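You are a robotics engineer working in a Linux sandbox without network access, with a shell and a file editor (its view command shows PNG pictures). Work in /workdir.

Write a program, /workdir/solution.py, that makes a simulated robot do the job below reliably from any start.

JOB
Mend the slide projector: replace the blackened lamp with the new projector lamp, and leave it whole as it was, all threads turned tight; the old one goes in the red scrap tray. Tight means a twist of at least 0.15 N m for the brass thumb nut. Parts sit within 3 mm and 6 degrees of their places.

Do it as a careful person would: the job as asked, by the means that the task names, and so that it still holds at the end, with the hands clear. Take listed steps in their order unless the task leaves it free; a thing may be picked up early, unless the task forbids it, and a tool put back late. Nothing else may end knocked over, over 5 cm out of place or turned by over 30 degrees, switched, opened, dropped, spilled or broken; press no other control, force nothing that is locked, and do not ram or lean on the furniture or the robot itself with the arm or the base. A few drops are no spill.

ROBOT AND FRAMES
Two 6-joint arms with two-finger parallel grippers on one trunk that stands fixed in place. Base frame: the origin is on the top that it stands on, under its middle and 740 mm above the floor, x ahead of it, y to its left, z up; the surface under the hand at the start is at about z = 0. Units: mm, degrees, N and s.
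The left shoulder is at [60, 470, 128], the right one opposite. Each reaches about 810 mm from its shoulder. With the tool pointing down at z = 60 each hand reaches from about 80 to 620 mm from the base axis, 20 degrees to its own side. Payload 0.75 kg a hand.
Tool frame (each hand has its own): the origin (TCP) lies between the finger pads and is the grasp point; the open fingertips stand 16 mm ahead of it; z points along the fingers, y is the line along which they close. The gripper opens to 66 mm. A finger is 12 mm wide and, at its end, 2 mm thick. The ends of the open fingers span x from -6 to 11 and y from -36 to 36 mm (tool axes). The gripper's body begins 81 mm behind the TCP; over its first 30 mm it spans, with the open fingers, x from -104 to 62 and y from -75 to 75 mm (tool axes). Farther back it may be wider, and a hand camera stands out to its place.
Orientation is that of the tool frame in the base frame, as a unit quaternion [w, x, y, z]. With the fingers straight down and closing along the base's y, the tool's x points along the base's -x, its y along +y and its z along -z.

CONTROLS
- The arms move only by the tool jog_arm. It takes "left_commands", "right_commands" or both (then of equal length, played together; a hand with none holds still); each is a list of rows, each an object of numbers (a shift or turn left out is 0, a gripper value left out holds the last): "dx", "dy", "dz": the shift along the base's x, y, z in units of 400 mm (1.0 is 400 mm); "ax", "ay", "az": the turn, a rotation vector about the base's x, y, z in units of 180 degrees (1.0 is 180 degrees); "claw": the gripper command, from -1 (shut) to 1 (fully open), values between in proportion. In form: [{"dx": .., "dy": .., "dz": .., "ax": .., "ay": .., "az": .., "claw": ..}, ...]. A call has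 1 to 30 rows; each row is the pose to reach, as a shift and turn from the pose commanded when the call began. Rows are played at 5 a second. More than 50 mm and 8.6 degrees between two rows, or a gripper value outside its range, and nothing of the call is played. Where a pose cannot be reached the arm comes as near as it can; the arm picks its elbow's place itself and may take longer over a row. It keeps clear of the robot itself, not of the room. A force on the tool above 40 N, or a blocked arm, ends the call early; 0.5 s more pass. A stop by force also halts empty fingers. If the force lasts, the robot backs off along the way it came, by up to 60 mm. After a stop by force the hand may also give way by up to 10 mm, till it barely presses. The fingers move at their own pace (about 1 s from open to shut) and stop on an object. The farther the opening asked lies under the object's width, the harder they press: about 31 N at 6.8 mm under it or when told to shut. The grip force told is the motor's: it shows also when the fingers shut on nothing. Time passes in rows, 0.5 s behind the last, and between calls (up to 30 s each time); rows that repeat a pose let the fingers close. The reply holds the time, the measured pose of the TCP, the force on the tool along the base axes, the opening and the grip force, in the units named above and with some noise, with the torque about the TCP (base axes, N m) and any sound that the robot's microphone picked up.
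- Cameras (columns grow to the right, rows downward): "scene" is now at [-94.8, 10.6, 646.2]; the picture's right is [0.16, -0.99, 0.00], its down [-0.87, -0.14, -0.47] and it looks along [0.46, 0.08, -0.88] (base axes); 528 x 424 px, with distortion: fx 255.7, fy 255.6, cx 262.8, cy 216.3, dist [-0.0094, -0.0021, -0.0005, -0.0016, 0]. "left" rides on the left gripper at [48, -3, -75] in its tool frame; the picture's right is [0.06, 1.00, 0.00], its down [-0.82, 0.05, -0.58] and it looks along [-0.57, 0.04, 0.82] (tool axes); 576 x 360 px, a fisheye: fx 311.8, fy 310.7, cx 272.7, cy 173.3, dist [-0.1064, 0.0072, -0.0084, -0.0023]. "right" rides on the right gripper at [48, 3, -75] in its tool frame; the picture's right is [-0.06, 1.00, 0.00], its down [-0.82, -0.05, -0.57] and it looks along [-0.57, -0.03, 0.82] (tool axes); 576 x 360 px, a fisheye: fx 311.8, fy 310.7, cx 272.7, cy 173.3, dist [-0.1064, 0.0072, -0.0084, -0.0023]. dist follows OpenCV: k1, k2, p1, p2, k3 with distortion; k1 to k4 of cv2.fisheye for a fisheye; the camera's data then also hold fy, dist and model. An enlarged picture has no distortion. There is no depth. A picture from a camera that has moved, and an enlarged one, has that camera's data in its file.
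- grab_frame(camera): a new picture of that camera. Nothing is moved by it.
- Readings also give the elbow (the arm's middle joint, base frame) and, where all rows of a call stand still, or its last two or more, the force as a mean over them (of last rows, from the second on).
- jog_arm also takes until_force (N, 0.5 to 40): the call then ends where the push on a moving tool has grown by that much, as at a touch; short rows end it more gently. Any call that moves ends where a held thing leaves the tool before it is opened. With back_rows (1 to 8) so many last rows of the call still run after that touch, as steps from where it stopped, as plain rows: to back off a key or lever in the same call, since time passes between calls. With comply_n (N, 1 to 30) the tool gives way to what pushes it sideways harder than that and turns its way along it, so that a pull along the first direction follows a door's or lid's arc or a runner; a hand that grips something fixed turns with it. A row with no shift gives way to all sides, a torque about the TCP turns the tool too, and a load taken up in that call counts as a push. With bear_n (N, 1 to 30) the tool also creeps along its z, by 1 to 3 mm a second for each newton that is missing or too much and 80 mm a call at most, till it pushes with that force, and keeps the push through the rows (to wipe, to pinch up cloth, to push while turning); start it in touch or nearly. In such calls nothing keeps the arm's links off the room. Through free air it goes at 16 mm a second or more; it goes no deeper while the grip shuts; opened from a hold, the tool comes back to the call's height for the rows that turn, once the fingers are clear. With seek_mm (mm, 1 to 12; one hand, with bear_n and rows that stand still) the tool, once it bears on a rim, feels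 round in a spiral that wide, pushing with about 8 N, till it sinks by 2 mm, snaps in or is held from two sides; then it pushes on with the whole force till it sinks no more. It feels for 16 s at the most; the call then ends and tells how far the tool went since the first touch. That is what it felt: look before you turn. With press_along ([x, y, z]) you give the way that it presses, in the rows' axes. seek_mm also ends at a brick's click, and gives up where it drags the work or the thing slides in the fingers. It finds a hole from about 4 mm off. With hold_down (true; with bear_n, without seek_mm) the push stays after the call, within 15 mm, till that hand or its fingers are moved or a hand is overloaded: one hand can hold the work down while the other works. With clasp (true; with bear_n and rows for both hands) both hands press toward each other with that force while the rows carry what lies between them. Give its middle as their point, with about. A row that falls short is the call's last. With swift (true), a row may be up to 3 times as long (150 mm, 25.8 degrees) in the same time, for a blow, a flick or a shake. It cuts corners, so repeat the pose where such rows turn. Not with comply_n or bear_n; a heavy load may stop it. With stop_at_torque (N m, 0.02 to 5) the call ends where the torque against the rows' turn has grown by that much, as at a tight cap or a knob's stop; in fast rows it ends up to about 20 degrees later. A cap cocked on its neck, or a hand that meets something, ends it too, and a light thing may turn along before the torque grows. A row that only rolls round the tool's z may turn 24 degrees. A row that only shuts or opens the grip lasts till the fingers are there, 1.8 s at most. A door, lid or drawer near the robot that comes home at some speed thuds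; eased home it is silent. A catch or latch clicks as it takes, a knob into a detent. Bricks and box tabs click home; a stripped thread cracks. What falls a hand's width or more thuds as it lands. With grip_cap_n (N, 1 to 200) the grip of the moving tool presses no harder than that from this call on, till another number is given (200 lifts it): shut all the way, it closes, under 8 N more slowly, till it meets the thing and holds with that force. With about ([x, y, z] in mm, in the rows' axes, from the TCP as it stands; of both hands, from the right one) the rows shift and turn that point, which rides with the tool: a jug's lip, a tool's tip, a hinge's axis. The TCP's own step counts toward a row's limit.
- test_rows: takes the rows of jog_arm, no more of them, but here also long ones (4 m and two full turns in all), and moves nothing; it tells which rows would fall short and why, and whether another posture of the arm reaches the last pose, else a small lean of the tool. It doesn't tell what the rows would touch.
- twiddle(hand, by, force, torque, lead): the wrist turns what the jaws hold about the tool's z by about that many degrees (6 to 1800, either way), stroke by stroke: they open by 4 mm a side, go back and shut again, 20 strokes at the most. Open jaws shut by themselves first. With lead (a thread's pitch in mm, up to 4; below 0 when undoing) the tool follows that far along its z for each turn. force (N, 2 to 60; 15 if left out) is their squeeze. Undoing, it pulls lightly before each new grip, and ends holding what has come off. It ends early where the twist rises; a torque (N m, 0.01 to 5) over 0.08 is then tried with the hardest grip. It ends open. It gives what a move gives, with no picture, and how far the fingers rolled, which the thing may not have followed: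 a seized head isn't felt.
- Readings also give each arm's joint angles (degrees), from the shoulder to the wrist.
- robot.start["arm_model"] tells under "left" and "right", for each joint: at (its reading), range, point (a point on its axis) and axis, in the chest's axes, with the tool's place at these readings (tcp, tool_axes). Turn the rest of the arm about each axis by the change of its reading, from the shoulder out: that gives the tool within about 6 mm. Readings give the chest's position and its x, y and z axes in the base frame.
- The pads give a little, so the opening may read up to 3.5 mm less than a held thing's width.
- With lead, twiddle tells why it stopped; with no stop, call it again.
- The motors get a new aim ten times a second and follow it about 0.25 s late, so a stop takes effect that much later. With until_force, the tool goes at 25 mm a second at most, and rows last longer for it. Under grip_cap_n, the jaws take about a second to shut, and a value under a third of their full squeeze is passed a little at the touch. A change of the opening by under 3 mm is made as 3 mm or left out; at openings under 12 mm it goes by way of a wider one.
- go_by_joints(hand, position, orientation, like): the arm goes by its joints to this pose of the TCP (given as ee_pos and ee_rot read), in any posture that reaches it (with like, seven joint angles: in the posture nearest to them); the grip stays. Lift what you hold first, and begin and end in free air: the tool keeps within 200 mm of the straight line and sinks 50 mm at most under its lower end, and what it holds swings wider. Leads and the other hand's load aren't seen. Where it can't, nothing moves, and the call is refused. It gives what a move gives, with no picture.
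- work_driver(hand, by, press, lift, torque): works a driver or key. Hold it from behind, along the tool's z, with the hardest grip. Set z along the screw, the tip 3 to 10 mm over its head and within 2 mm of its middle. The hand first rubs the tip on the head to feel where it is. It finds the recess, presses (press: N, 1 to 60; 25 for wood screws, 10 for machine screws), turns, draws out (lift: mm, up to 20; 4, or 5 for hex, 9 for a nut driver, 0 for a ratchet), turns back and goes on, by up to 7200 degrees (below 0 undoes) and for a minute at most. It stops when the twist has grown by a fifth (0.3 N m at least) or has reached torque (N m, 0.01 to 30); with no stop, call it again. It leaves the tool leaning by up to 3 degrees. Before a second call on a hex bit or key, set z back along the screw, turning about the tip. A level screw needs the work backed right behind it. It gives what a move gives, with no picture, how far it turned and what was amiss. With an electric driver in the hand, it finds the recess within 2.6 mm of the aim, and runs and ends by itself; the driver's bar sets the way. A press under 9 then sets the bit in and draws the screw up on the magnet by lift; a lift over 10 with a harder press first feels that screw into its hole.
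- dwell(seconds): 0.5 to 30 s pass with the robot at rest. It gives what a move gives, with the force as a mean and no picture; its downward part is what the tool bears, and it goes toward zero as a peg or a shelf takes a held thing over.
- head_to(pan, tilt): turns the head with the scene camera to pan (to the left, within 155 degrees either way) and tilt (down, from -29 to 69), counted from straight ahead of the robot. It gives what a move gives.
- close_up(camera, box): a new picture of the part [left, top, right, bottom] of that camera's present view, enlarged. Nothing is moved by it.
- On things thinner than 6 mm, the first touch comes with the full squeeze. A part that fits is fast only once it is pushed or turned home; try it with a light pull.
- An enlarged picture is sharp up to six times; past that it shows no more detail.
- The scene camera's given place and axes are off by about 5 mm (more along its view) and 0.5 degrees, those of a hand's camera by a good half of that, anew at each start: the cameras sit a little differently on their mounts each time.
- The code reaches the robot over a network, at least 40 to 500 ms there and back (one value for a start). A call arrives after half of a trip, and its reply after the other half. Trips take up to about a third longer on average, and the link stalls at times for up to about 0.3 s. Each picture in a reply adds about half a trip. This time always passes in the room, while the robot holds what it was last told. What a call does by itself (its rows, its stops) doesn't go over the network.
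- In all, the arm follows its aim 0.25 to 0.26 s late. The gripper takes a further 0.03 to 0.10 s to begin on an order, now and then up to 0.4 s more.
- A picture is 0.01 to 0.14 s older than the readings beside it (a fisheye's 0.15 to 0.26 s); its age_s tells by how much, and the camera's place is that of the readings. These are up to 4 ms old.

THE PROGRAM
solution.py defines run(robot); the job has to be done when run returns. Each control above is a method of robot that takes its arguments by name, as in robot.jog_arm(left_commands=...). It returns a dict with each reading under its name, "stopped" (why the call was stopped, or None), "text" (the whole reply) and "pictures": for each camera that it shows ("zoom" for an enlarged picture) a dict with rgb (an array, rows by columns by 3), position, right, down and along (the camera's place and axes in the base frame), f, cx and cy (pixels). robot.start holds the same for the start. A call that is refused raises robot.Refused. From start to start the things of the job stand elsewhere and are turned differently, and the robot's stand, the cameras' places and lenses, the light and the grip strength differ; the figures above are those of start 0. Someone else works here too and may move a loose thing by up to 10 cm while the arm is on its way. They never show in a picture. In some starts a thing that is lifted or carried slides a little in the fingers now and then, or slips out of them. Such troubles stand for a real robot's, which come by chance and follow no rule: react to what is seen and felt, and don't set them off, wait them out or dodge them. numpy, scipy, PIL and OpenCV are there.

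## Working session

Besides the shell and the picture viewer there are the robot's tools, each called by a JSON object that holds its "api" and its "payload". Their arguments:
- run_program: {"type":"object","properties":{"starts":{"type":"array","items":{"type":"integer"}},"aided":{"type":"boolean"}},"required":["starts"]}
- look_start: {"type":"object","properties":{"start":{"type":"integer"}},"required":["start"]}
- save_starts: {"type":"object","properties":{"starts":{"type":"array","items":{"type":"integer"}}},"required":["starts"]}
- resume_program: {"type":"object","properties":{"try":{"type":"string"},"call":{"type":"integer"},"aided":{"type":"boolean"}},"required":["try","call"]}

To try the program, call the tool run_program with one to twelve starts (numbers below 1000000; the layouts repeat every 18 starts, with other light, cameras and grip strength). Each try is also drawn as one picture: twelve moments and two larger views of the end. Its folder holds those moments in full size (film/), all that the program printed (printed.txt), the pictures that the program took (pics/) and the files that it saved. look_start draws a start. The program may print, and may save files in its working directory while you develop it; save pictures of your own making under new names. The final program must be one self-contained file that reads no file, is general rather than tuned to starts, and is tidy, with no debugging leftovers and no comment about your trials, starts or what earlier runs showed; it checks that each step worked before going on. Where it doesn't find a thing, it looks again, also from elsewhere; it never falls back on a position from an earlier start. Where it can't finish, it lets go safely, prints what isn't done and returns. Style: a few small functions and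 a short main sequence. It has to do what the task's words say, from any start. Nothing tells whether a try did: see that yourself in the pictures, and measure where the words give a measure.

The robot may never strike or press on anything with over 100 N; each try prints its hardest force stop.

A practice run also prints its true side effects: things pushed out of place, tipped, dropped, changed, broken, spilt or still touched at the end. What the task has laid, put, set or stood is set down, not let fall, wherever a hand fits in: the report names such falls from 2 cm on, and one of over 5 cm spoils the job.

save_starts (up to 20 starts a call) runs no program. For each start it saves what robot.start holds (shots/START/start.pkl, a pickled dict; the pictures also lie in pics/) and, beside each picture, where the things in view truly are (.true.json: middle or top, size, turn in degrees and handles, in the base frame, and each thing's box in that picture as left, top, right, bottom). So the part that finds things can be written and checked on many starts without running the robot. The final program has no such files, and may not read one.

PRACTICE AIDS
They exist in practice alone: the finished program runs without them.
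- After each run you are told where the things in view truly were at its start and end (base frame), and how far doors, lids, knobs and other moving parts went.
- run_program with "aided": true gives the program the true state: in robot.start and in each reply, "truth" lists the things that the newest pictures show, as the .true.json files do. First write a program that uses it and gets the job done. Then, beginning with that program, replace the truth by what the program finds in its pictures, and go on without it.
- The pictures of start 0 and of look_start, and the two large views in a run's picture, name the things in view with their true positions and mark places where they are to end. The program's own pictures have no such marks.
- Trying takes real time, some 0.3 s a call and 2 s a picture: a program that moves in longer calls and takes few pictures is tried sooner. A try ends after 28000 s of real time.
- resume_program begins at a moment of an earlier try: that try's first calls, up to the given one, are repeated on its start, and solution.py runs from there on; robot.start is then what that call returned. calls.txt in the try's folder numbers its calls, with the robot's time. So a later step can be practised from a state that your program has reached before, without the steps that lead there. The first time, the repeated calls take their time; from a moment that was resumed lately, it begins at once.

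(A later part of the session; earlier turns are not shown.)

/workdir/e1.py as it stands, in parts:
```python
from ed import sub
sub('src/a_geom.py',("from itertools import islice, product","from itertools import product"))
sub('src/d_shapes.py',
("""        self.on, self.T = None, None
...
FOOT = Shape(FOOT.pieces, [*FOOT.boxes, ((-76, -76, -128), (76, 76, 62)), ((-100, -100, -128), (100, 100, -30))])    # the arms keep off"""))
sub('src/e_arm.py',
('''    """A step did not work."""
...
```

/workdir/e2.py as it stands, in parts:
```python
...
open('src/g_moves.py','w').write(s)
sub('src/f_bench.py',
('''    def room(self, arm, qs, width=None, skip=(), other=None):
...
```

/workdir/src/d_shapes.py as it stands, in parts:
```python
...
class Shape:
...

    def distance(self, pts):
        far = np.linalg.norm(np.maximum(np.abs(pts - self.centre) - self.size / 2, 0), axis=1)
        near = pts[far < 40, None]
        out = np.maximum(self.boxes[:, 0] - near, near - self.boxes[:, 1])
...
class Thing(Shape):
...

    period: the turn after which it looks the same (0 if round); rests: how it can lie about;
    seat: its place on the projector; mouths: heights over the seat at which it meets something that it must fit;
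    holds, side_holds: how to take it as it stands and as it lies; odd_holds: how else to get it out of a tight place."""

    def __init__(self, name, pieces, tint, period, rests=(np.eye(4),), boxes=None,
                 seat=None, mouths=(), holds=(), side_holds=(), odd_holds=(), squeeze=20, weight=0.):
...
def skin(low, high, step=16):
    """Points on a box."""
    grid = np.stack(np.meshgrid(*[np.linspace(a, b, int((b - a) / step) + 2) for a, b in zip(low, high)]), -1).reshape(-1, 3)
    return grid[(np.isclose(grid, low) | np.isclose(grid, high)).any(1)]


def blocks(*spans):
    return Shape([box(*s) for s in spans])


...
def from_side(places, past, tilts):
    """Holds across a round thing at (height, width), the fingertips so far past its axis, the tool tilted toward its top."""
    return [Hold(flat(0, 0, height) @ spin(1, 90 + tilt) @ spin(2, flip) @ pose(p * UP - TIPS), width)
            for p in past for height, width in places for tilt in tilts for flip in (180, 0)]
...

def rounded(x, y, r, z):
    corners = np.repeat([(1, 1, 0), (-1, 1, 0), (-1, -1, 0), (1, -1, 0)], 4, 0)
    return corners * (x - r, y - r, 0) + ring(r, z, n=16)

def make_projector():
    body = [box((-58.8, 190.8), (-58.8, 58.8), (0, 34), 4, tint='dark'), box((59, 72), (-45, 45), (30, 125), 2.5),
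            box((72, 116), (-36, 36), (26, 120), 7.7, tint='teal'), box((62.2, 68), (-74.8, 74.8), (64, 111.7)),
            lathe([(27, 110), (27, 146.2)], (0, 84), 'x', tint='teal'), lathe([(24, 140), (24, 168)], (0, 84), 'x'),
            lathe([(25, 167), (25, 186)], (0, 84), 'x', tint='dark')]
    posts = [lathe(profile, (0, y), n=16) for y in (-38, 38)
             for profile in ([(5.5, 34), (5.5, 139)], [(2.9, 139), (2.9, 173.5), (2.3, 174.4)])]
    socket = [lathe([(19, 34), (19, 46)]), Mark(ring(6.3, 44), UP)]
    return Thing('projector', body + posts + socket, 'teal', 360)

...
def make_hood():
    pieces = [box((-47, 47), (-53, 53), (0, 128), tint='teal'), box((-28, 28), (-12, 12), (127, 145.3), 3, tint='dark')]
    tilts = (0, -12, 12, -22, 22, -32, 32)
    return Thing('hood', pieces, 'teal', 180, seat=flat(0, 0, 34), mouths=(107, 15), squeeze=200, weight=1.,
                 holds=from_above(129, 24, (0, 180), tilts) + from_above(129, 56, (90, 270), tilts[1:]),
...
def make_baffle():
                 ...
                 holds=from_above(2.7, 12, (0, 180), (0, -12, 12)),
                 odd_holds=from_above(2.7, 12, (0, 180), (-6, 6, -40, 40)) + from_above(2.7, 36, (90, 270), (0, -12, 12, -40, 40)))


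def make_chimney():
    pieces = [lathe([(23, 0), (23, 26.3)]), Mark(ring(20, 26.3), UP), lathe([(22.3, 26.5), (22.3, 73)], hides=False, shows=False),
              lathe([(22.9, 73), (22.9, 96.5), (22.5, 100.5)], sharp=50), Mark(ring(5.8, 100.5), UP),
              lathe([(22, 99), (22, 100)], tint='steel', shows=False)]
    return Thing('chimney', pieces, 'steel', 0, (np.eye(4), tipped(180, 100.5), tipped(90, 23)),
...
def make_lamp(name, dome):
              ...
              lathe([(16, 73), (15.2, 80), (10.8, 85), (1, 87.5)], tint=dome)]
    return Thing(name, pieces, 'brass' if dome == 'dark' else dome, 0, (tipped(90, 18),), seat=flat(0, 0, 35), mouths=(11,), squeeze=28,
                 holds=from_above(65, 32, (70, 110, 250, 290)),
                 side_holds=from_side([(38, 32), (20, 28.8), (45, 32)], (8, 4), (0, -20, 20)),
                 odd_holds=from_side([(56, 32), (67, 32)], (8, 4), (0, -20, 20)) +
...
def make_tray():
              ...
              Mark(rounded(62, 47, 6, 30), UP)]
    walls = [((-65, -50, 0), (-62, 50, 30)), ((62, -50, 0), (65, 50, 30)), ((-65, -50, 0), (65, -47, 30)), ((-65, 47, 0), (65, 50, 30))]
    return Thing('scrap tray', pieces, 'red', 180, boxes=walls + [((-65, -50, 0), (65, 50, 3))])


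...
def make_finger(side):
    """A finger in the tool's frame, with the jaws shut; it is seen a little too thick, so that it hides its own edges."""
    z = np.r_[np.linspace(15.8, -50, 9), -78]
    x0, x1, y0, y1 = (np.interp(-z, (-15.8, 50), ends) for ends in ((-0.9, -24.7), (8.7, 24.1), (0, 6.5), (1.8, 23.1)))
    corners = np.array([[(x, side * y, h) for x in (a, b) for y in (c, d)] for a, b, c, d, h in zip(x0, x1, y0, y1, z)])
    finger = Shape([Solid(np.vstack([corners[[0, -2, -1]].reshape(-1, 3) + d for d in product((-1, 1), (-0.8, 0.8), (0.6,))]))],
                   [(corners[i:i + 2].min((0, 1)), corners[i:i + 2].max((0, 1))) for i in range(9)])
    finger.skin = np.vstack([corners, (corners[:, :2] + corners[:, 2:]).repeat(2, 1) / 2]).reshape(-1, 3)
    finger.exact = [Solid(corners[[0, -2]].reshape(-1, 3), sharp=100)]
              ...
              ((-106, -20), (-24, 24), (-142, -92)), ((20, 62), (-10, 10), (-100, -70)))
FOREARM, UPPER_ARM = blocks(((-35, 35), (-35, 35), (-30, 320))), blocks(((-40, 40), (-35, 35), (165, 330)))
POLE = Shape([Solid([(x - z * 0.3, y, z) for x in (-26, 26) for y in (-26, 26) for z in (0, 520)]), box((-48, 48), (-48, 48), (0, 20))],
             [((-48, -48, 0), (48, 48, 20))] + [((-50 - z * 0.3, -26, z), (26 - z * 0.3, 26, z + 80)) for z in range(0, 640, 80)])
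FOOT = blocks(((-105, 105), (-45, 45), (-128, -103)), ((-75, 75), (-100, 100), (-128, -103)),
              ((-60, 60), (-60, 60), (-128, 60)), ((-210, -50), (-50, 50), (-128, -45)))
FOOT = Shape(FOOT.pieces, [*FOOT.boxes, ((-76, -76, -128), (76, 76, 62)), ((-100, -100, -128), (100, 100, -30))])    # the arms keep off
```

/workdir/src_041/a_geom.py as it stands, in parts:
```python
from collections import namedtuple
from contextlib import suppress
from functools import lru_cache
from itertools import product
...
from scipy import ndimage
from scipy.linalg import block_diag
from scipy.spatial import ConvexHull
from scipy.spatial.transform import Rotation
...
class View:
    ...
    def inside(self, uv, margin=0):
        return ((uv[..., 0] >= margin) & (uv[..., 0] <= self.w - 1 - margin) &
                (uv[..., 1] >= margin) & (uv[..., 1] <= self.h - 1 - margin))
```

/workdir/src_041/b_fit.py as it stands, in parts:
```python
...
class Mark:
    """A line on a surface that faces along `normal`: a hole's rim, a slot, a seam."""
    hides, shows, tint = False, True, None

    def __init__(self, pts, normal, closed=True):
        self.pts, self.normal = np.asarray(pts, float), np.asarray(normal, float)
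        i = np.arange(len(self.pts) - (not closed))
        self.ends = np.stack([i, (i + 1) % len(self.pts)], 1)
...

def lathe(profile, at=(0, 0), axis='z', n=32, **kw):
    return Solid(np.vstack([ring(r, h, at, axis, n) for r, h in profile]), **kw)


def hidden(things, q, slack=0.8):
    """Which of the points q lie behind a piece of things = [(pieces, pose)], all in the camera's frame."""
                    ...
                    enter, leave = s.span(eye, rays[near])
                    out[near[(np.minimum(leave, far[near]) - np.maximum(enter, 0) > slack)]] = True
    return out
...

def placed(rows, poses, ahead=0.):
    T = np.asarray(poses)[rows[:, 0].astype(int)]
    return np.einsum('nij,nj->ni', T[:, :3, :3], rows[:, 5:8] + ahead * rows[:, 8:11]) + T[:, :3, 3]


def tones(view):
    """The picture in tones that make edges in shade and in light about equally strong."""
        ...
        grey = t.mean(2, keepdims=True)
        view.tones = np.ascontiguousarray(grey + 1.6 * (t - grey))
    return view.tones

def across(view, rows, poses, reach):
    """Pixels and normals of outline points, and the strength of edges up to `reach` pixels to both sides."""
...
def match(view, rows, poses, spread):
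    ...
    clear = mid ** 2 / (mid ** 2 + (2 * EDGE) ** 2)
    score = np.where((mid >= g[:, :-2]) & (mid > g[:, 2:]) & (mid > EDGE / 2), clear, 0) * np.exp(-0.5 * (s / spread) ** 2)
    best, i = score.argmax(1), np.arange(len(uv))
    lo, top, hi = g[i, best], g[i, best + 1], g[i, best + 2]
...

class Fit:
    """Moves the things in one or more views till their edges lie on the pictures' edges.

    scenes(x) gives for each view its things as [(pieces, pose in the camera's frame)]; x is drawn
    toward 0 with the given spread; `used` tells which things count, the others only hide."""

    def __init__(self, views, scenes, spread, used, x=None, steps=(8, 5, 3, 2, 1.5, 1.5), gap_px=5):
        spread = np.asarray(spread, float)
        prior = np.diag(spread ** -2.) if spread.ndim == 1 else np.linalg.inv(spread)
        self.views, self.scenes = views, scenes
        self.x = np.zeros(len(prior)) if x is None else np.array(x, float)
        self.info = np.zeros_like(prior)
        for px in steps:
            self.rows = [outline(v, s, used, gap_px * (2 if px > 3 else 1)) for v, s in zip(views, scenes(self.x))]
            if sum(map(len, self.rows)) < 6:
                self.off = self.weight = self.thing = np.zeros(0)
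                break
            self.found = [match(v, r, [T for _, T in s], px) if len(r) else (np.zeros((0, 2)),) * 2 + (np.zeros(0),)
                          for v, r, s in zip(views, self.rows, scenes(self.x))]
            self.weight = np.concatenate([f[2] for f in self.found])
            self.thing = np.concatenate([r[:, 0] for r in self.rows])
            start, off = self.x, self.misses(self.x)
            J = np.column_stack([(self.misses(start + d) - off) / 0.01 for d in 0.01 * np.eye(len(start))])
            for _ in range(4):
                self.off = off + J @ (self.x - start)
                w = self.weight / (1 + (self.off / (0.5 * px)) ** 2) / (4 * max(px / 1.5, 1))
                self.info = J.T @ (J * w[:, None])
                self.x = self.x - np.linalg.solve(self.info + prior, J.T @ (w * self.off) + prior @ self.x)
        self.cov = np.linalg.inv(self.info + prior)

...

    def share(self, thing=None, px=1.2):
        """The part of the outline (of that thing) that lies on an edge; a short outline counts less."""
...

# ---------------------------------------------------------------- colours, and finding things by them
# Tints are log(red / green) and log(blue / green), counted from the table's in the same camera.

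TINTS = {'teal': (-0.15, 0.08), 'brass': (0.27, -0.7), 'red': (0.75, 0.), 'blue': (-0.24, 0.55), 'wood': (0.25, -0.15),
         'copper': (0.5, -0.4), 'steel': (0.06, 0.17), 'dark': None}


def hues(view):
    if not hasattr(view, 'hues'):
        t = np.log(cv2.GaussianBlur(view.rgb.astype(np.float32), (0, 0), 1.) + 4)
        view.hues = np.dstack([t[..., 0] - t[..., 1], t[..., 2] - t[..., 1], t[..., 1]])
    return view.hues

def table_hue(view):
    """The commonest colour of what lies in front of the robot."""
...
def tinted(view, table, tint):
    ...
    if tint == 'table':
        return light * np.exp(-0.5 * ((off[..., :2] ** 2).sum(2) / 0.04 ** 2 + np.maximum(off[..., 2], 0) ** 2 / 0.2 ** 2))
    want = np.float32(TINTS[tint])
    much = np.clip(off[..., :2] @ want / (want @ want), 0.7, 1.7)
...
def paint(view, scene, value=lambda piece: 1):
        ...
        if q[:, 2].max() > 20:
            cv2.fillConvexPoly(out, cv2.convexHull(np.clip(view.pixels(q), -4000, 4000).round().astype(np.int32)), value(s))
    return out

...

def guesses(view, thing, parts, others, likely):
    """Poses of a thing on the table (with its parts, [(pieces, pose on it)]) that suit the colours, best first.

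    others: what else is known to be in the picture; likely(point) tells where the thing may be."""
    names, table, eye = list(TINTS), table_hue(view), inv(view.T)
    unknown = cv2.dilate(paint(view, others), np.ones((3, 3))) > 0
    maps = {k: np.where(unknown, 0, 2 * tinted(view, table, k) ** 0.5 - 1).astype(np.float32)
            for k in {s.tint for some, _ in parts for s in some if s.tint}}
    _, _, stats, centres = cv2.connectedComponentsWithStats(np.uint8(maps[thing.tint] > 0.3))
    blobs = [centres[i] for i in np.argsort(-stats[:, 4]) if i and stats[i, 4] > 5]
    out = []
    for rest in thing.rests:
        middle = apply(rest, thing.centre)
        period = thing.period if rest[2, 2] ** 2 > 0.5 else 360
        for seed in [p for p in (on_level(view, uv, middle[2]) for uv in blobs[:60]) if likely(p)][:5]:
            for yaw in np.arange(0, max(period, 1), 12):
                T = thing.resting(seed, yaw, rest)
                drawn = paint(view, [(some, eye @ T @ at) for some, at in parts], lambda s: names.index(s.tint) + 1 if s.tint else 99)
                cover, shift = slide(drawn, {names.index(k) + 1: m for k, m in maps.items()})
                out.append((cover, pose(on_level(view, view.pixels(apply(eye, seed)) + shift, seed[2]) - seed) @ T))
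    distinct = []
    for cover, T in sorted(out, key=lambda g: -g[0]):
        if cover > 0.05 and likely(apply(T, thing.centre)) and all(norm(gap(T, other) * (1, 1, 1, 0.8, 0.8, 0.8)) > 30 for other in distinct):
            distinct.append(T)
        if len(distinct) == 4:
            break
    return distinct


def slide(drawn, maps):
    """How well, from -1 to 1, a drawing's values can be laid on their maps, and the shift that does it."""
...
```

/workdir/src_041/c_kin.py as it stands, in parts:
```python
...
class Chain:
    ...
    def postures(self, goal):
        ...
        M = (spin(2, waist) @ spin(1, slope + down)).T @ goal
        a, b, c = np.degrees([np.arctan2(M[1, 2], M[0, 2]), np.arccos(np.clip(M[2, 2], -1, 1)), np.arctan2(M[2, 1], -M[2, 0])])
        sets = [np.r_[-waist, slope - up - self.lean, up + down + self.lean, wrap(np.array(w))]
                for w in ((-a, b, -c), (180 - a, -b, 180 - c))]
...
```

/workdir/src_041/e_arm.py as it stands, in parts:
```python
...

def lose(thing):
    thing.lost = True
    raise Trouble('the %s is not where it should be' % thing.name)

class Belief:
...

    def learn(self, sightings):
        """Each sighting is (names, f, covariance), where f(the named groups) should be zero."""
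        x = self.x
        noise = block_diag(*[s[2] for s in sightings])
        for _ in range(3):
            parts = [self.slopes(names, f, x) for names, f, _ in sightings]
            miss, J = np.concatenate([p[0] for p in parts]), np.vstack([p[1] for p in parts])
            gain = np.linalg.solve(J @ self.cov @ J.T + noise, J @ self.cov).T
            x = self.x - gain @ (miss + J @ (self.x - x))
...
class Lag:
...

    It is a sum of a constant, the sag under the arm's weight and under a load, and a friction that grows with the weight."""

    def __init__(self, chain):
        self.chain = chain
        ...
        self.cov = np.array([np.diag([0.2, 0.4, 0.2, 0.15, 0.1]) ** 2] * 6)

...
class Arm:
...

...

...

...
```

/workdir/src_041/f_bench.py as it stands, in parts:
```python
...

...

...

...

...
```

```bash
cd /workdir && python3 - <<'E'
from ed import sub
sub('src/a_geom.py',
("from collections import namedtuple\n", '''"""Changes the lamp of a slide projector.

Things are found by their colours and measured by fitting their shapes to the edges in the pictures. Every look at
the projector also corrects what the arms read. Holds, parking places and ways are chosen by the room that they have.
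The job itself is at the end of the file.
"""
from collections import namedtuple
'''),
("from functools import lru_cache","from functools import cached_property"),
("""                (uv[..., 1] >= margin) & (uv[..., 1] <= self.h - 1 - margin))
""",'''                (uv[..., 1] >= margin) & (uv[..., 1] <= self.h - 1 - margin))

    @cached_property
    def tones(self):
        """The picture in tones that make edges in shade and in light about equally strong."""
        rgb = cv2.GaussianBlur(self.rgb.astype(np.float32), (0, 0), 0.8)
        t = np.log(rgb + 0.25 * np.median(rgb) + 4)
        grey = t.mean(2, keepdims=True)
        return np.ascontiguousarray(grey + 1.6 * (t - grey))

    @cached_property
    def hues(self):
        """For each pixel log(red / green), log(blue / green) and log(green)."""
        t = np.log(cv2.GaussianBlur(self.rgb.astype(np.float32), (0, 0), 1.) + 4)
        return np.dstack([t[..., 0] - t[..., 1], t[..., 2] - t[..., 1], t[..., 1]])
'''))
s=open('src/b_fit.py').read()
a=s.index('def tones(view):'); b=s.index('def across('); s=s[:a]+s[b:]
a=s.index('def hues(view):'); b=s.index('def table_hue('); s=s[:a]+s[b:]
s=s.replace('tones(view)','view.tones').replace('hues(view)','view.hues')
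a=s.index('class Fit:'); b=s.index('    def share(')
s=s[:a]+'''class Fit:
    """Moves the things in a view till their edges lie on the picture's edges.

    scene(x) gives the things as [(pieces, pose in the camera's frame)]; x starts as given and is drawn toward 0 with
    the given spread; `used` tells which things count, the others only hide; steps: how far, in pixels, each round looks."""

    def __init__(self, view, scene, spread, used, x, steps):
        prior = np.diag(np.asarray(spread, float) ** -2.)
        self.view, self.scene, self.x, info = view, scene, np.array(x, float), 0
        for px in steps:
            self.rows = outline(view, scene(self.x), used, 10 if px > 3 else 5)
            if len(self.rows) < 6:
                self.off = self.weight = self.thing = np.zeros(0)
                break
            self.found, self.normal, self.weight = match(view, self.rows, [T for _, T in scene(self.x)], px)
            self.thing, start, off = self.rows[:, 0], self.x, self.misses(self.x)
            J = np.column_stack([(self.misses(start + d) - off) / 0.01 for d in 0.01 * np.eye(len(start))])
            for _ in range(4):
                self.off = off + J @ (self.x - start)
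                w = self.weight / (1 + (self.off / (0.5 * px)) ** 2) / (4 * max(px / 1.5, 1))
                info = J.T @ (J * w[:, None])
                self.x = self.x - np.linalg.solve(info + prior, J.T @ (w * self.off) + prior @ self.x)
        self.cov = np.linalg.inv(info + prior)

    def misses(self, x):
        uv = self.view.pixels(placed(self.rows, [T for _, T in self.scene(x)]))
        return ((uv - self.found) * self.normal).sum(1)

'''+s[b:]
a=s.index('def guesses('); b=s.index('def slide(')
s=s[:a]+'''def guesses(view, thing, parts, others, likely):
    """Poses of a thing on the table (with its parts, [(pieces, pose on it)]) that suit the colours, best first.

    others: what else is known to be in the picture; likely(point) tells where the thing may be."""
    values, table, eye = {tint: i + 1 for i, tint in enumerate(TINTS)}, table_hue(view), inv(view.T)
    covered = cv2.dilate(paint(view, others), np.ones((3, 3))) > 0
    maps = {values[tint]: np.where(covered, 0, 2 * tinted(view, table, tint) ** 0.5 - 1).astype(np.float32)
            for tint in {s.tint for some, _ in parts for s in some if s.tint}}
    _, _, stats, centres = cv2.connectedComponentsWithStats(np.uint8(maps[values[thing.tint]] > 0.3))
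    blobs = [centres[i] for i in np.argsort(-stats[:, 4]) if i and stats[i, 4] > 5]
    rated = []
    for rest in thing.rests:
        height, period = apply(rest, thing.centre)[2], thing.period if rest[2, 2] ** 2 > 0.5 else 360
        seeds = [p for p in (on_level(view, uv, height) for uv in blobs[:60]) if likely(p)]
        for seed, yaw in product(seeds[:5], np.arange(0, max(period, 1), 12)):
            T = thing.resting(seed, yaw, rest)
            drawn = paint(view, [(some, eye @ T @ at) for some, at in parts], lambda s: values.get(s.tint, 99))
            cover, shift = slide(drawn, maps)
            rated.append((cover, pose(on_level(view, view.pixels(apply(eye, seed)) + shift, seed[2]) - seed) @ T))
    distinct = []
    for cover, T in sorted(rated, key=lambda g: -g[0]):
        apart = all(norm(gap(T, other) * np.repeat((1, 0.8), 3)) > 30 for other in distinct)
        if len(distinct) < 4 and cover > 0.05 and apart and likely(apply(T, thing.centre)):
            distinct.append(T)
    return distinct


'''+s[b:]
open('src/b_fit.py','w').write(s)
sub('src/b_fit.py',
('''    """A line on a surface that faces along `normal`: a hole's rim, a slot, a seam."""''','''    """A closed line on a surface that faces along `normal`: a hole's rim or a slot."""'''),
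("def __init__(self, pts, normal, closed=True):","def __init__(self, pts, normal):"),
("i = np.arange(len(self.pts) - (not closed))","i = np.arange(len(self.pts))"),
("def hidden(things, q, slack=0.8):","def hidden(things, q):"),
("out[near[(np.minimum(leave, far[near]) - np.maximum(enter, 0) > slack)]] = True","out[near[np.minimum(leave, far[near]) - np.maximum(enter, 0) > 0.8]] = True"),
("def placed(rows, poses, ahead=0.):\n","def placed(rows, poses, ahead=0.):\n    \"\"\"The points of an outline, for these poses of the things.\"\"\"\n"),
("def lathe(profile, at=(0, 0), axis='z', n=32, **kw):\n","def lathe(profile, at=(0, 0), axis='z', n=32, **kw):\n    \"\"\"A round piece from its (radius, height) pairs.\"\"\"\n"),
("""    score = np.where((mid >= g[:, :-2]) & (mid > g[:, 2:]) & (mid > EDGE / 2), clear, 0) * np.exp(-0.5 * (s / spread) ** 2)
""","""    peak = (mid >= g[:, :-2]) & (mid > g[:, 2:]) & (mid > EDGE / 2)
    score = np.where(peak, clear, 0) * np.exp(-0.5 * (s / spread) ** 2)
"""),
("""        return light * np.exp(-0.5 * ((off[..., :2] ** 2).sum(2) / 0.04 ** 2 + np.maximum(off[..., 2], 0) ** 2 / 0.2 ** 2))
""","""        return light * np.exp(-0.5 * ((off[..., :2] ** 2).sum(2) / 0.04 ** 2 + (np.maximum(off[..., 2], 0) / 0.2) ** 2))
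"""),
("""            cv2.fillConvexPoly(out, cv2.convexHull(np.clip(view.pixels(q), -4000, 4000).round().astype(np.int32)), value(s))
""","""            uv = np.clip(view.pixels(q), -4000, 4000).round().astype(np.int32)
            cv2.fillConvexPoly(out, cv2.convexHull(uv), value(s))
"""),
("""TINTS = {'teal': (-0.15, 0.08), 'brass': (0.27, -0.7), 'red': (0.75, 0.), 'blue': (-0.24, 0.55), 'wood': (0.25, -0.15),
         'copper': (0.5, -0.4), 'steel': (0.06, 0.17), 'dark': None}""","""TINTS = {'teal': (-0.15, 0.08), 'brass': (0.27, -0.7), 'red': (0.75, 0.), 'blue': (-0.24, 0.55),
         'wood': (0.25, -0.15), 'copper': (0.5, -0.4), 'steel': (0.06, 0.17), 'dark': None}"""))
sub('src/c_kin.py',
("""        a, b, c = np.degrees([np.arctan2(M[1, 2], M[0, 2]), np.arccos(np.clip(M[2, 2], -1, 1)), np.arctan2(M[2, 1], -M[2, 0])])
""","""        a, c = np.degrees([np.arctan2(M[1, 2], M[0, 2]), np.arctan2(M[2, 1], -M[2, 0])])
        b = np.degrees(np.arccos(np.clip(M[2, 2], -1, 1)))
"""))
E
grep -n "tones\|hues" *.py | grep -v "^solution\|^zdev" | head; cat fits.py | head -20; cat ed.py
```

```text
dev.py:44:        v=View.__new__(View); v.__dict__=d['view']; v.__dict__.pop('tones',None); out.append(dict(d,view=v))
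t4.py:4:    b=truebench(i); v=b.head.lens; off=hues(v)-table_hue(v)
t6.py:8:print(hues(view)[tuple(view.pixels(apply(inv(view.T),(290,-260,8))).round().astype(int)[::-1])]-th)
"""fits.py RUN scale cols i j k.. | a-b  -> pics/a.png"""
import sys,pickle,glob,cv2,numpy as np
ims=pickle.load(open(glob.glob(f'/workdir/runs/{sys.argv[1]}*/ims.pkl')[0],'rb')); sc=float(sys.argv[2]); cols=int(sys.argv[3]); ix=[]
for a in sys.argv[4:]: ix+=list(range(int(a.split('-')[0]),min(int(a.split('-')[-1])+1,len(ims))))
I=[cv2.resize(cv2.imdecode(np.frombuffer(ims[i],np.uint8),1),None,fx=sc,fy=sc,interpolation=cv2.INTER_AREA) for i in ix]
w=max(i.shape[1] for i in I);h=max(i.shape[0] for i in I); cols=min(cols,len(I)); W=np.zeros((h*((len(I)+cols-1)//cols),w*cols,3),np.uint8)
for k,i in enumerate(I): W[h*(k//cols):h*(k//cols)+i.shape[0],w*(k%cols):w*(k%cols)+i.shape[1]]=i
cv2.imwrite('/workdir/pics/a.png',W)
def sub(p,*pairs):
    p='/workdir/'+p; s=open(p).read()
    for a,b in pairs:
        assert s.count(a)==1,(p,a,s.count(a))
        s=s.replace(a,b)
    open(p,'w').write(s)
```

```bash
cd /workdir && python3 - <<'E'
from ed import sub
sub('src/d_shapes.py',
("""    def distance(self, pts):
""","""    def distance(self, pts):
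        \"\"\"How far the points are from its boxes; below 0 inside them.\"\"\"
"""),
("""    period: the turn after which it looks the same (0 if round); rests: how it can lie about;
    seat: its place on the projector; mouths: heights over the seat at which it meets something that it must fit;
    holds, side_holds: how to take it as it stands and as it lies; odd_holds: how else to get it out of a tight place.\"\"\"
""","""    period: the turn after which it looks the same (0 if round); rests: how it can lie about;
    seat: its place on the projector; mouths: heights over the seat at which it meets something that it must fit;
    holds, side_holds: how to take it as it stands and as it lies; odd_holds: how else, if it lies awkwardly;
    squeeze: the grip on it, in N; weight: how far it makes the arm sag.\"\"\"
"""),
("""    grid = np.stack(np.meshgrid(*[np.linspace(a, b, int((b - a) / step) + 2) for a, b in zip(low, high)]), -1).reshape(-1, 3)
""","""    ticks = [np.linspace(a, b, int((b - a) / step) + 2) for a, b in zip(low, high)]
    grid = np.stack(np.meshgrid(*ticks), -1).reshape(-1, 3)
"""),
("""    \"\"\"Holds across a round thing at (height, width), the fingertips so far past its axis, the tool tilted toward its top.\"\"\"
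""","""    \"\"\"Holds across a round thing at (height, width), the fingertips so far past its axis, tilted toward its top.\"\"\"
"""),
("""def rounded(x, y, r, z):
""","""def rounded(x, y, r, z):
    \"\"\"Points round a rectangle with round corners.\"\"\"
"""),
("""    body = [box((-58.8, 190.8), (-58.8, 58.8), (0, 34), 4, tint='dark'), box((59, 72), (-45, 45), (30, 125), 2.5),
            box((72, 116), (-36, 36), (26, 120), 7.7, tint='teal'), box((62.2, 68), (-74.8, 74.8), (64, 111.7)),
            lathe([(27, 110), (27, 146.2)], (0, 84), 'x', tint='teal'), lathe([(24, 140), (24, 168)], (0, 84), 'x'),
            lathe([(25, 167), (25, 186)], (0, 84), 'x', tint='dark')]
""","""    body = [box((-58.8, 190.8), (-58.8, 58.8), (0, 34), 4, tint='dark'), box((59, 72), (-45, 45), (30, 125), 2.5),
            box((72, 116), (-36, 36), (26, 120), 7.7, tint='teal'), box((62.2, 68), (-74.8, 74.8), (64, 111.7))]
    lens = [lathe([(27, 110), (27, 146.2)], (0, 84), 'x', tint='teal'), lathe([(24, 140), (24, 168)], (0, 84), 'x'),
            lathe([(25, 167), (25, 186)], (0, 84), 'x', tint='dark')]
"""),
("body + posts + socket","body + lens + posts + socket"),
("""    pieces = [box((-47, 47), (-53, 53), (0, 128), tint='teal'), box((-28, 28), (-12, 12), (127, 145.3), 3, tint='dark')]
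""","""    pieces = [box((-47, 47), (-53, 53), (0, 128), tint='teal'),
              box((-28, 28), (-12, 12), (127, 145.3), 3, tint='dark')]
"""),
("""                 odd_holds=from_above(2.7, 12, (0, 180), (-6, 6, -40, 40)) + from_above(2.7, 36, (90, 270), (0, -12, 12, -40, 40)))
""","""                 odd_holds=from_above(2.7, 12, (0, 180), (-6, 6, -40, 40)) +
                 from_above(2.7, 36, (90, 270), (0, -12, 12, -40, 40)))
"""),
("""    pieces = [lathe([(23, 0), (23, 26.3)]), Mark(ring(20, 26.3), UP), lathe([(22.3, 26.5), (22.3, 73)], hides=False, shows=False),
""","""    pieces = [lathe([(23, 0), (23, 26.3)]), Mark(ring(20, 26.3), UP),
              lathe([(22.3, 26.5), (22.3, 73)], hides=False, shows=False),
"""),
("""    return Thing(name, pieces, 'brass' if dome == 'dark' else dome, 0, (tipped(90, 18),), seat=flat(0, 0, 35), mouths=(11,), squeeze=28,
                 holds=from_above(65, 32, (70, 110, 250, 290)),
""","""    return Thing(name, pieces, 'brass' if dome == 'dark' else dome, 0, (tipped(90, 18),),
                 seat=flat(0, 0, 35), mouths=(11,), squeeze=28, holds=from_above(65, 32, (70, 110, 250, 290)),
"""),
("""    walls = [((-65, -50, 0), (-62, 50, 30)), ((62, -50, 0), (65, 50, 30)), ((-65, -50, 0), (65, -47, 30)), ((-65, 47, 0), (65, 50, 30))]
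""","""    walls = [((-65, -50, 0), (-62, 50, 30)), ((62, -50, 0), (65, 50, 30)),
             ((-65, -50, 0), (65, -47, 30)), ((-65, 47, 0), (65, 50, 30))]
"""),
("""    \"\"\"A finger in the tool's frame, with the jaws shut; it is seen a little too thick, so that it hides its own edges.\"\"\"
    z = np.r_[np.linspace(15.8, -50, 9), -78]
    x0, x1, y0, y1 = (np.interp(-z, (-15.8, 50), ends) for ends in ((-0.9, -24.7), (8.7, 24.1), (0, 6.5), (1.8, 23.1)))
    corners = np.array([[(x, side * y, h) for x in (a, b) for y in (c, d)] for a, b, c, d, h in zip(x0, x1, y0, y1, z)])
    finger = Shape([Solid(np.vstack([corners[[0, -2, -1]].reshape(-1, 3) + d for d in product((-1, 1), (-0.8, 0.8), (0.6,))]))],
                   [(corners[i:i + 2].min((0, 1)), corners[i:i + 2].max((0, 1))) for i in range(9)])
""","""    \"\"\"A finger in the tool's frame, with the jaws shut. It is drawn a little too thick, to hide its own edges.\"\"\"
    z = np.r_[np.linspace(15.8, -50, 9), -78]
    x0, x1, y0, y1 = (np.interp(-z, (-15.8, 50), ends) for ends in ((-0.9, -24.7), (8.7, 24.1), (0, 6.5), (1.8, 23.1)))
    corners = np.array([[(x, side * y, h) for x in (a, b) for y in (c, d)] for a, b, c, d, h in zip(x0, x1, y0, y1, z)])
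    thick = np.vstack([corners[[0, -2, -1]].reshape(-1, 3) + d for d in product((-1, 1), (-0.8, 0.8), (0.6,))])
    finger = Shape([Solid(thick)], [(corners[i:i + 2].min((0, 1)), corners[i:i + 2].max((0, 1))) for i in range(9)])
"""),
("""FOREARM, UPPER_ARM = blocks(((-35, 35), (-35, 35), (-30, 320))), blocks(((-40, 40), (-35, 35), (165, 330)))
POLE = Shape([Solid([(x - z * 0.3, y, z) for x in (-26, 26) for y in (-26, 26) for z in (0, 520)]), box((-48, 48), (-48, 48), (0, 20))],
             [((-48, -48, 0), (48, 48, 20))] + [((-50 - z * 0.3, -26, z), (26 - z * 0.3, 26, z + 80)) for z in range(0, 640, 80)])
FOOT = blocks(((-105, 105), (-45, 45), (-128, -103)), ((-75, 75), (-100, 100), (-128, -103)),
              ((-60, 60), (-60, 60), (-128, 60)), ((-210, -50), (-50, 50), (-128, -45)))
FOOT = Shape(FOOT.pieces, [*FOOT.boxes, ((-76, -76, -128), (76, 76, 62)), ((-100, -100, -128), (100, 100, -30))])    # the arms keep off
""","""FOREARM = blocks(((-35, 35), (-35, 35), (-30, 320)))
UPPER_ARM = blocks(((-40, 40), (-35, 35), (165, 330)))
POLE = Shape([Solid([(x - z * 0.3, y, z) for x, y, z in product((-26, 26), (-26, 26), (0, 520))]),
              box((-48, 48), (-48, 48), (0, 20))],
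             [((-48, -48, 0), (48, 48, 20))] +
             [((-50 - z * 0.3, -26, z), (26 - z * 0.3, 26, z + 80)) for z in range(0, 640, 80)])
FOOT = blocks(((-105, 105), (-45, 45), (-128, -103)), ((-75, 75), (-100, 100), (-128, -103)),
              ((-60, 60), (-60, 60), (-128, 60)), ((-210, -50), (-50, 50), (-128, -45)),
              around=[((-76, -76, -128), (76, 76, 62)), ((-100, -100, -128), (100, 100, -30))])
"""),
("""def blocks(*spans):
    return Shape([box(*s) for s in spans])
""","""def blocks(*spans, around=()):
    \"\"\"A shape made of boxes, with more of them around it that are only to be kept clear of.\"\"\"
    pieces = [box(*s) for s in spans]
    return Shape(pieces, [*bounds(pieces), *around])
"""))

sub('src/e_arm.py',
("""def lose(thing):
""","""def lose(thing):
    \"\"\"Give the step up; the thing is to be searched for before the next try.\"\"\"
"""),
("""    It is a sum of a constant, the sag under the arm's weight and under a load, and a friction that grows with the weight.\"\"\"
""","""    It sums a constant, the sag under the arm's weight and under a load, and a friction that grows with the weight.\"\"\"
"""),
("""        self.gains = np.array([[0, 0, 0, 0.3, 0], [0, 0.6, 0.3, 0.35, 0.15], [0, 0.6, 0.3, 0.35, 0.15]] + [[0, 0.6, 0.6, 0.1, 0]] * 3)
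""","""        self.gains = np.array([[0, 0, 0, 0.3, 0]] + [[0, 0.6, 0.3, 0.35, 0.15]] * 2 + [[0, 0.6, 0.6, 0.1, 0]] * 3)
"""),
("""        self.width, self.push, self.torque = reply[s + '_gripper_width'], reply[s + '_force'][2], np.array(reply[s + '_ft_torque'])
""","""        self.width, self.push = reply[s + '_gripper_width'], reply[s + '_force'][2]
        self.torque = np.array(reply[s + '_ft_torque'])
"""),
("""        bend = (x[12:18] + x[18:24] * (self.load() if load is None else load)) * self.chain.rises(q) / np.radians(300)
""","""        bend = (x[12:18] + x[18:24] * (self.load() if load is None else load)) * self.chain.rises(q) / np.radians(300)
"""),
("""        return [(FINGERS[s], tool @ pose((0, s * half, 0))) for s in FINGERS] + [(HAND, tool), (FOREARM, fore), (UPPER_ARM, upper)]
""","""        fingers = [(FINGERS[s], tool @ pose((0, s * half, 0))) for s in FINGERS]
        return fingers + [(HAND, tool), (FOREARM, fore), (UPPER_ARM, upper)]
"""),
("""        roomy = q is not None and np.all(np.abs(q - self.chain.range.T).min(0) > (8, 2, 6, 8, 1.5, 8)) and abs(q[4]) > 14
        roomy = roomy and all(np.abs(q - bad).max() > 12 for bad in self.barred)
        return q if roomy and (near is None or np.abs(q - near).max() < 70) else None
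""","""        if q is None or any(np.abs(q - bad).max() <= 12 for bad in self.barred):
            return None
        roomy = np.all(np.abs(q - self.chain.range.T).min(0) > (8, 2, 6, 8, 1.5, 8)) and abs(q[4]) > 14
        return q if roomy and (near is None or np.abs(q - near).max() < 70) else None
"""),
("""        rows = [dict(zip(('dx', 'dy', 'dz', 'ax', 'ay', 'az'), np.r_[s[:3] / 400, s[3:] / 180].tolist())) for s in steps]
""","""        rows = [dict(zip(('dx', 'dy', 'dz', 'ax', 'ay', 'az'), (s / np.repeat((400, 180), 3)).tolist())) for s in steps]
"""),
("""        \"\"\"Step along `way` to goal and beyond, till something keeps the tool `give` mm behind. Returns how far goal still is.\"\"\"
""","""        \"\"\"Step along `way` to goal and beyond, till something keeps the tool `give` mm behind.

        Returns how far goal still is.\"\"\"
"""),
("""        self.call('go_by_joints', aim, hand=self.side, position=aim[:3, 3].tolist(), orientation=[w, x, y, z],
""","""        self.call('go_by_joints', aim, hand=self.side, position=aim[:3, 3].tolist(), orientation=[w, x, y, z],
"""),
("""    def grasp(self, thing, width):
""","""    def grasp(self, thing, width):
        \"\"\"Shut the jaws on a thing, and check by their width that it is between them.\"\"\"
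"""))

s=open('src/f_bench.py').read()
a=s.index('    def fit(self'); b=s.index('    def play_of(')
s=s[:a]+'''    def fit(self, view, eye, loose, camera=np.full(6, 1e-3), slides=0):
        """Fit the camera and things, loose = {thing: (frame, spread)}, each about its frame; the first thing leads.

        slides: the reach, in mm, of a search beforehand. Returns the fit, how well it went, and the things' poses."""
        things, frames = list(loose), [frame for frame, _ in loose.values()]
        before, rest = [inv(frame) @ t.now() for t, frame in zip(things, frames)], self.scene(view, eye, things)
        spread, used = np.concatenate([camera] + [s for _, s in loose.values()]), range(len(things))
        middle, camera_loose = apply(inv(view.T), things[0].middle()), camera[3] > 0.1
        px = view.f[0] / norm(middle)

        def poses(x):
            return [frame @ nudge(v) @ T for frame, v, T in zip(frames, x[6:].reshape(-1, 6), before)]

        def scene(x):
            fixed, free = inv(view.T), inv(view.T @ nudge(x[:6]))
            return [(t.pieces, (fixed if t.on is eye else free) @ T) for t, T in zip(things, poses(x))] + rest

        def slid(x, most):
            for turn in shifts(view, scene(x), used, int(np.clip(slides * px, 8, 130)), most):
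                way = frames[0][:3, :3].T @ view.T[:3, :3] @ (rot(turn).T @ middle - middle)
                yield x + np.r_[np.zeros(3), turn * camera_loose, way * (not camera_loose), np.zeros(len(x) - 9)]

        steps, best = (max(2.2 * px, 8), max(1.4 * px, 6), 5, 3, 2, 1.5, 1.5), (-1, None)
        for i, x in enumerate(first_guesses(spread, slid if slides else None)):
            fit = Fit(view, scene, spread, used, x, steps)
            best = max(best, (fit.share(px=max(1.2, 0.35 * px)), fit), key=lambda b: b[0])
            if best[0] > 0.85 - 0.03 * i:
                break
        return best[1], best[0], poses(best[1].x)

'''+s[b:]
a=s.index('    def sight(self'); b=s.index('    def spot(')
s=s[:a]+'''    def sight(self, eye, part=None, doubt=1.5, radius=75):
        """Measure the eye against the projector, and with it the thing in its hand and the given part."""
        projector, shown = self.projector, self.hood if self.hood.on is eye else part
        view = eye.picture(shown.middle() if shown else apply(projector.now(), (20, 0, 115)),
                           radius + 2 * doubt + 25 * (self.hood.on is eye))
        loose = {projector: (projector.now(), np.full(6, 1e-3))}
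        for t in self.known():
            if t is part or t.on is eye:
                loose[t] = self.play_of(t, eye, 1.5 if t.on is eye else 3.)
            elif t in self.shown_on(projector):
                loose[t] = t.now(), np.array([0.4, 0.4, 0.3, 0.15, 0.15, 0.4])
        fit, share, poses = self.fit(view, eye, loose, np.repeat([1.6, 0.45], 3) * doubt, 4 * doubt * (doubt > 2))
        if share < (0.7 if doubt < 8 else 0.6):
            if doubt > 8:
                lose(projector)
            if eye.held:
                self.look(eye, eye.held, 7.)
            return self.sight(eye, part, 9., radius + 20)
        for k, (t, T) in enumerate(zip(loose, poses)):
            if (t is part or t.on is eye) and fit.share(k, 2) > 0.6:
                t.put_at(T, t.on)
            elif t is part:
                lose(t)
        self.belief.loosen('projector', np.array([0.15, 0.15, 0.05]) * (100 if doubt > 8 else 1))
        self.belief.loosen(eye.side, 0.03 * (np.arange(len(eye.spread)) < 6))
        self.learn_from(eye, view, fit)

    def learn_from(self, eye, view, fit):
        """Share out between the eye and the projector's place how far the camera was off in a fit."""
        place = self.projector.now()
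        seen = inv(view.T @ nudge(fit.x[:6])) @ place

        def miss(x, p):
            d = seen @ inv(place @ flat(p[0], p[1], 0, p[2])) @ view.pose(x)
            return np.r_[d[:3, 3], rotvec(d)]

        self.learn((eye.side, 'projector'), miss, fit.cov[:6, :6] + np.diag([0.15] * 3 + [0.04] * 3) ** 2)

    def learn(self, names, miss, noise):
        self.belief.learn(names, miss, noise)
        x, y, yaw = self.belief['projector']
        self.projector.T = self.projector.T @ flat(x, y, 0, yaw)
        self.belief.x[self.belief.part['projector']] = 0

    def sight_fingers(self, arm):
        """Measure the camera against its own fingers."""
        def scene(x):
            tool = inv(arm.camera() @ nudge(x[:6]))
            return [(FINGERS[s].exact, tool @ pose((0, s * (arm.width + x[6]) / 2, 0))) for s in FINGERS]

        view, mount, tips = arm.picture(arm.now()[:3, 3], 38), arm.belief[arm.side][30:], apply(inv(arm.camera()), TIPS)
        turns = shifts(view, scene(np.zeros(7)), (0, 1), 70, 3)
        fits = [Fit(view, scene, [4] * 3 + [0.3] * 3 + [0.5], (0, 1), np.r_[tips - rot(turn).T @ tips, np.zeros(4)],
                    (14, 10, 7, 5, 3, 2, 2)) for turn in turns]
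        fit = max(fits, key=lambda f: f.share(px=2))
        if fit.share(px=2) > 0.8:
            noise = fit.cov[:6, :6] + np.diag([0.3] * 3 + [0.1] * 3) ** 2
            self.learn((arm.side,), lambda x: x[30:] - mount - fit.x[:6], noise)

'''+s[b:]
open('src/f_bench.py','w').write(s)
sub('src/f_bench.py',
("""        self.nuts, self.hood, self.baffle, self.chimney = [make_nut(-38), make_nut(38)], make_hood(), make_baffle(), make_chimney()
""","""        self.nuts = [make_nut(-38), make_nut(38)]
        self.hood, self.baffle, self.chimney = make_hood(), make_baffle(), make_chimney()
"""),
("""        self.bare = self.to_wall = None
        self.reserved = []
""","""        self.main = self.arms[0]            # the arm that works at the projector
        self.bare = self.to_wall = None     # maps of the table
        self.reserved = []                  # room that is kept free when parts are set down
"""),
("""        return [t for t in self.things if t.on is thing and (self.hood.on is not thing or t in (self.hood, *self.nuts))]
""","""        return [t for t in ([*self.nuts, self.hood] if self.hood.on is thing else self.things) if t.on is thing]
"""),
("""        \"\"\"Measure a thing that is within about `doubt` mm of where it is thought to be. Returns how well it was seen.\"\"\"
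""","""        \"\"\"Measure a thing that is within about `doubt` mm of where it is thought to be. Returns how well it is seen.\"\"\"
"""),
("""        taken = [(t, t.now()) for t in (self.projector, self.hood) if t is not thing and t.on is None and t.T is not None]
        likely = lambda p: self.clearance(p[None], taken)[0] > 5 and (norm(p) < 750 if near is None else norm((p - near)[:2]) < 170)
        found, close, at = [], None, None
""","""        found, close, at = [], None, None
        likely = partial(self.may_be_at, thing, near)
"""),
("""    def spot(self, eye""","""    def may_be_at(self, thing, near, point):
        \"\"\"Whether a point is within reach, or near a given one, and not inside one of the large things.\"\"\"
        large = [(t, t.T) for t in (self.projector, self.hood) if t is not thing and t.on is None and t.T is not None]
        within = norm(point) < 750 if near is None else norm((point - near)[:2]) < 170
        return within and self.clearance(point[None], large)[0] > 5

    def spot(self, eye"""),
("""        \"\"\"For each cell of the table's level: how far to the edge of the bare table, and to something large and unknown.\"\"\"
""","""        \"\"\"For each cell of the table: how far to the edge of the bare table, and to something large and unknown.\"\"\"
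"""),
("""        return ndimage.map_coordinates(values, ((np.atleast_2d(pts)[:, :2] - CORNER) / CELL).T, order=1, mode='nearest')
""","""        return ndimage.map_coordinates(values, ((np.atleast_2d(pts)[:, :2] - CORNER) / CELL).T, order=1, mode='nearest')
"""),
("""    def clearance(self, pts, shapes, walls=True):
""","""    def clearance(self, pts, shapes, walls=True):
        \"\"\"How far each point is from these shapes and, where walls is true, from what is large and unknown.\"\"\"
"""))
sub('src/a_geom.py',("from functools import cached_property","from functools import cached_property, partial"),("from scipy.linalg import block_diag\n",""))
sub('src/b_fit.py',("""# ---------------------------------------------------------------- colours, and finding things by them""",
'''def first_guesses(spread, slid):
    """Where fits start: as things are thought to be; then, if slid(x, most) is given, slid onto edges and scattered."""
    yield np.zeros(len(spread))
    if slid:
        yield from slid(np.zeros(len(spread)), 2)
        for x in np.random.default_rng(0).normal(size=(10, len(spread))):
            yield from slid(x * spread * (np.arange(len(x)) < 12), 1)


# ---------------------------------------------------------------- colours, and finding things by them'''))
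sub('src/e_arm.py',("""    def learn(self, sightings):
        \"\"\"Each sighting is (names, f, covariance), where f(the named groups) should be zero.\"\"\"
        x = self.x
        noise = block_diag(*[s[2] for s in sightings])
        for _ in range(3):
            parts = [self.slopes(names, f, x) for names, f, _ in sightings]
            miss, J = np.concatenate([p[0] for p in parts]), np.vstack([p[1] for p in parts])
""","""    def learn(self, names, f, noise):
        \"\"\"Take in that f(the named groups) is zero, but for a noise of that covariance.\"\"\"
        x = self.x
        for _ in range(3):
            miss, J = self.slopes(names, f, x)
"""))
sub('zdev.py',("fit.scenes(fit.x)[0]","fit.scene(fit.x)"))
E
grep -n "share(" src/*.py | cut -c1-160
```

```text
src/b_fit.py:179:    def share(self, thing=None, px=1.2):
src/f_bench.py:73:            best = max(best, (fit.share(px=max(1.2, 0.35 * px)), fit), key=lambda b: b[0])
src/f_bench.py:115:            if (t is part or t.on is eye) and fit.share(k, 2) > 0.6:
src/f_bench.py:150:        fit = max(fits, key=lambda f: f.share(px=2))
src/f_bench.py:151:        if fit.share(px=2) > 0.8:
```

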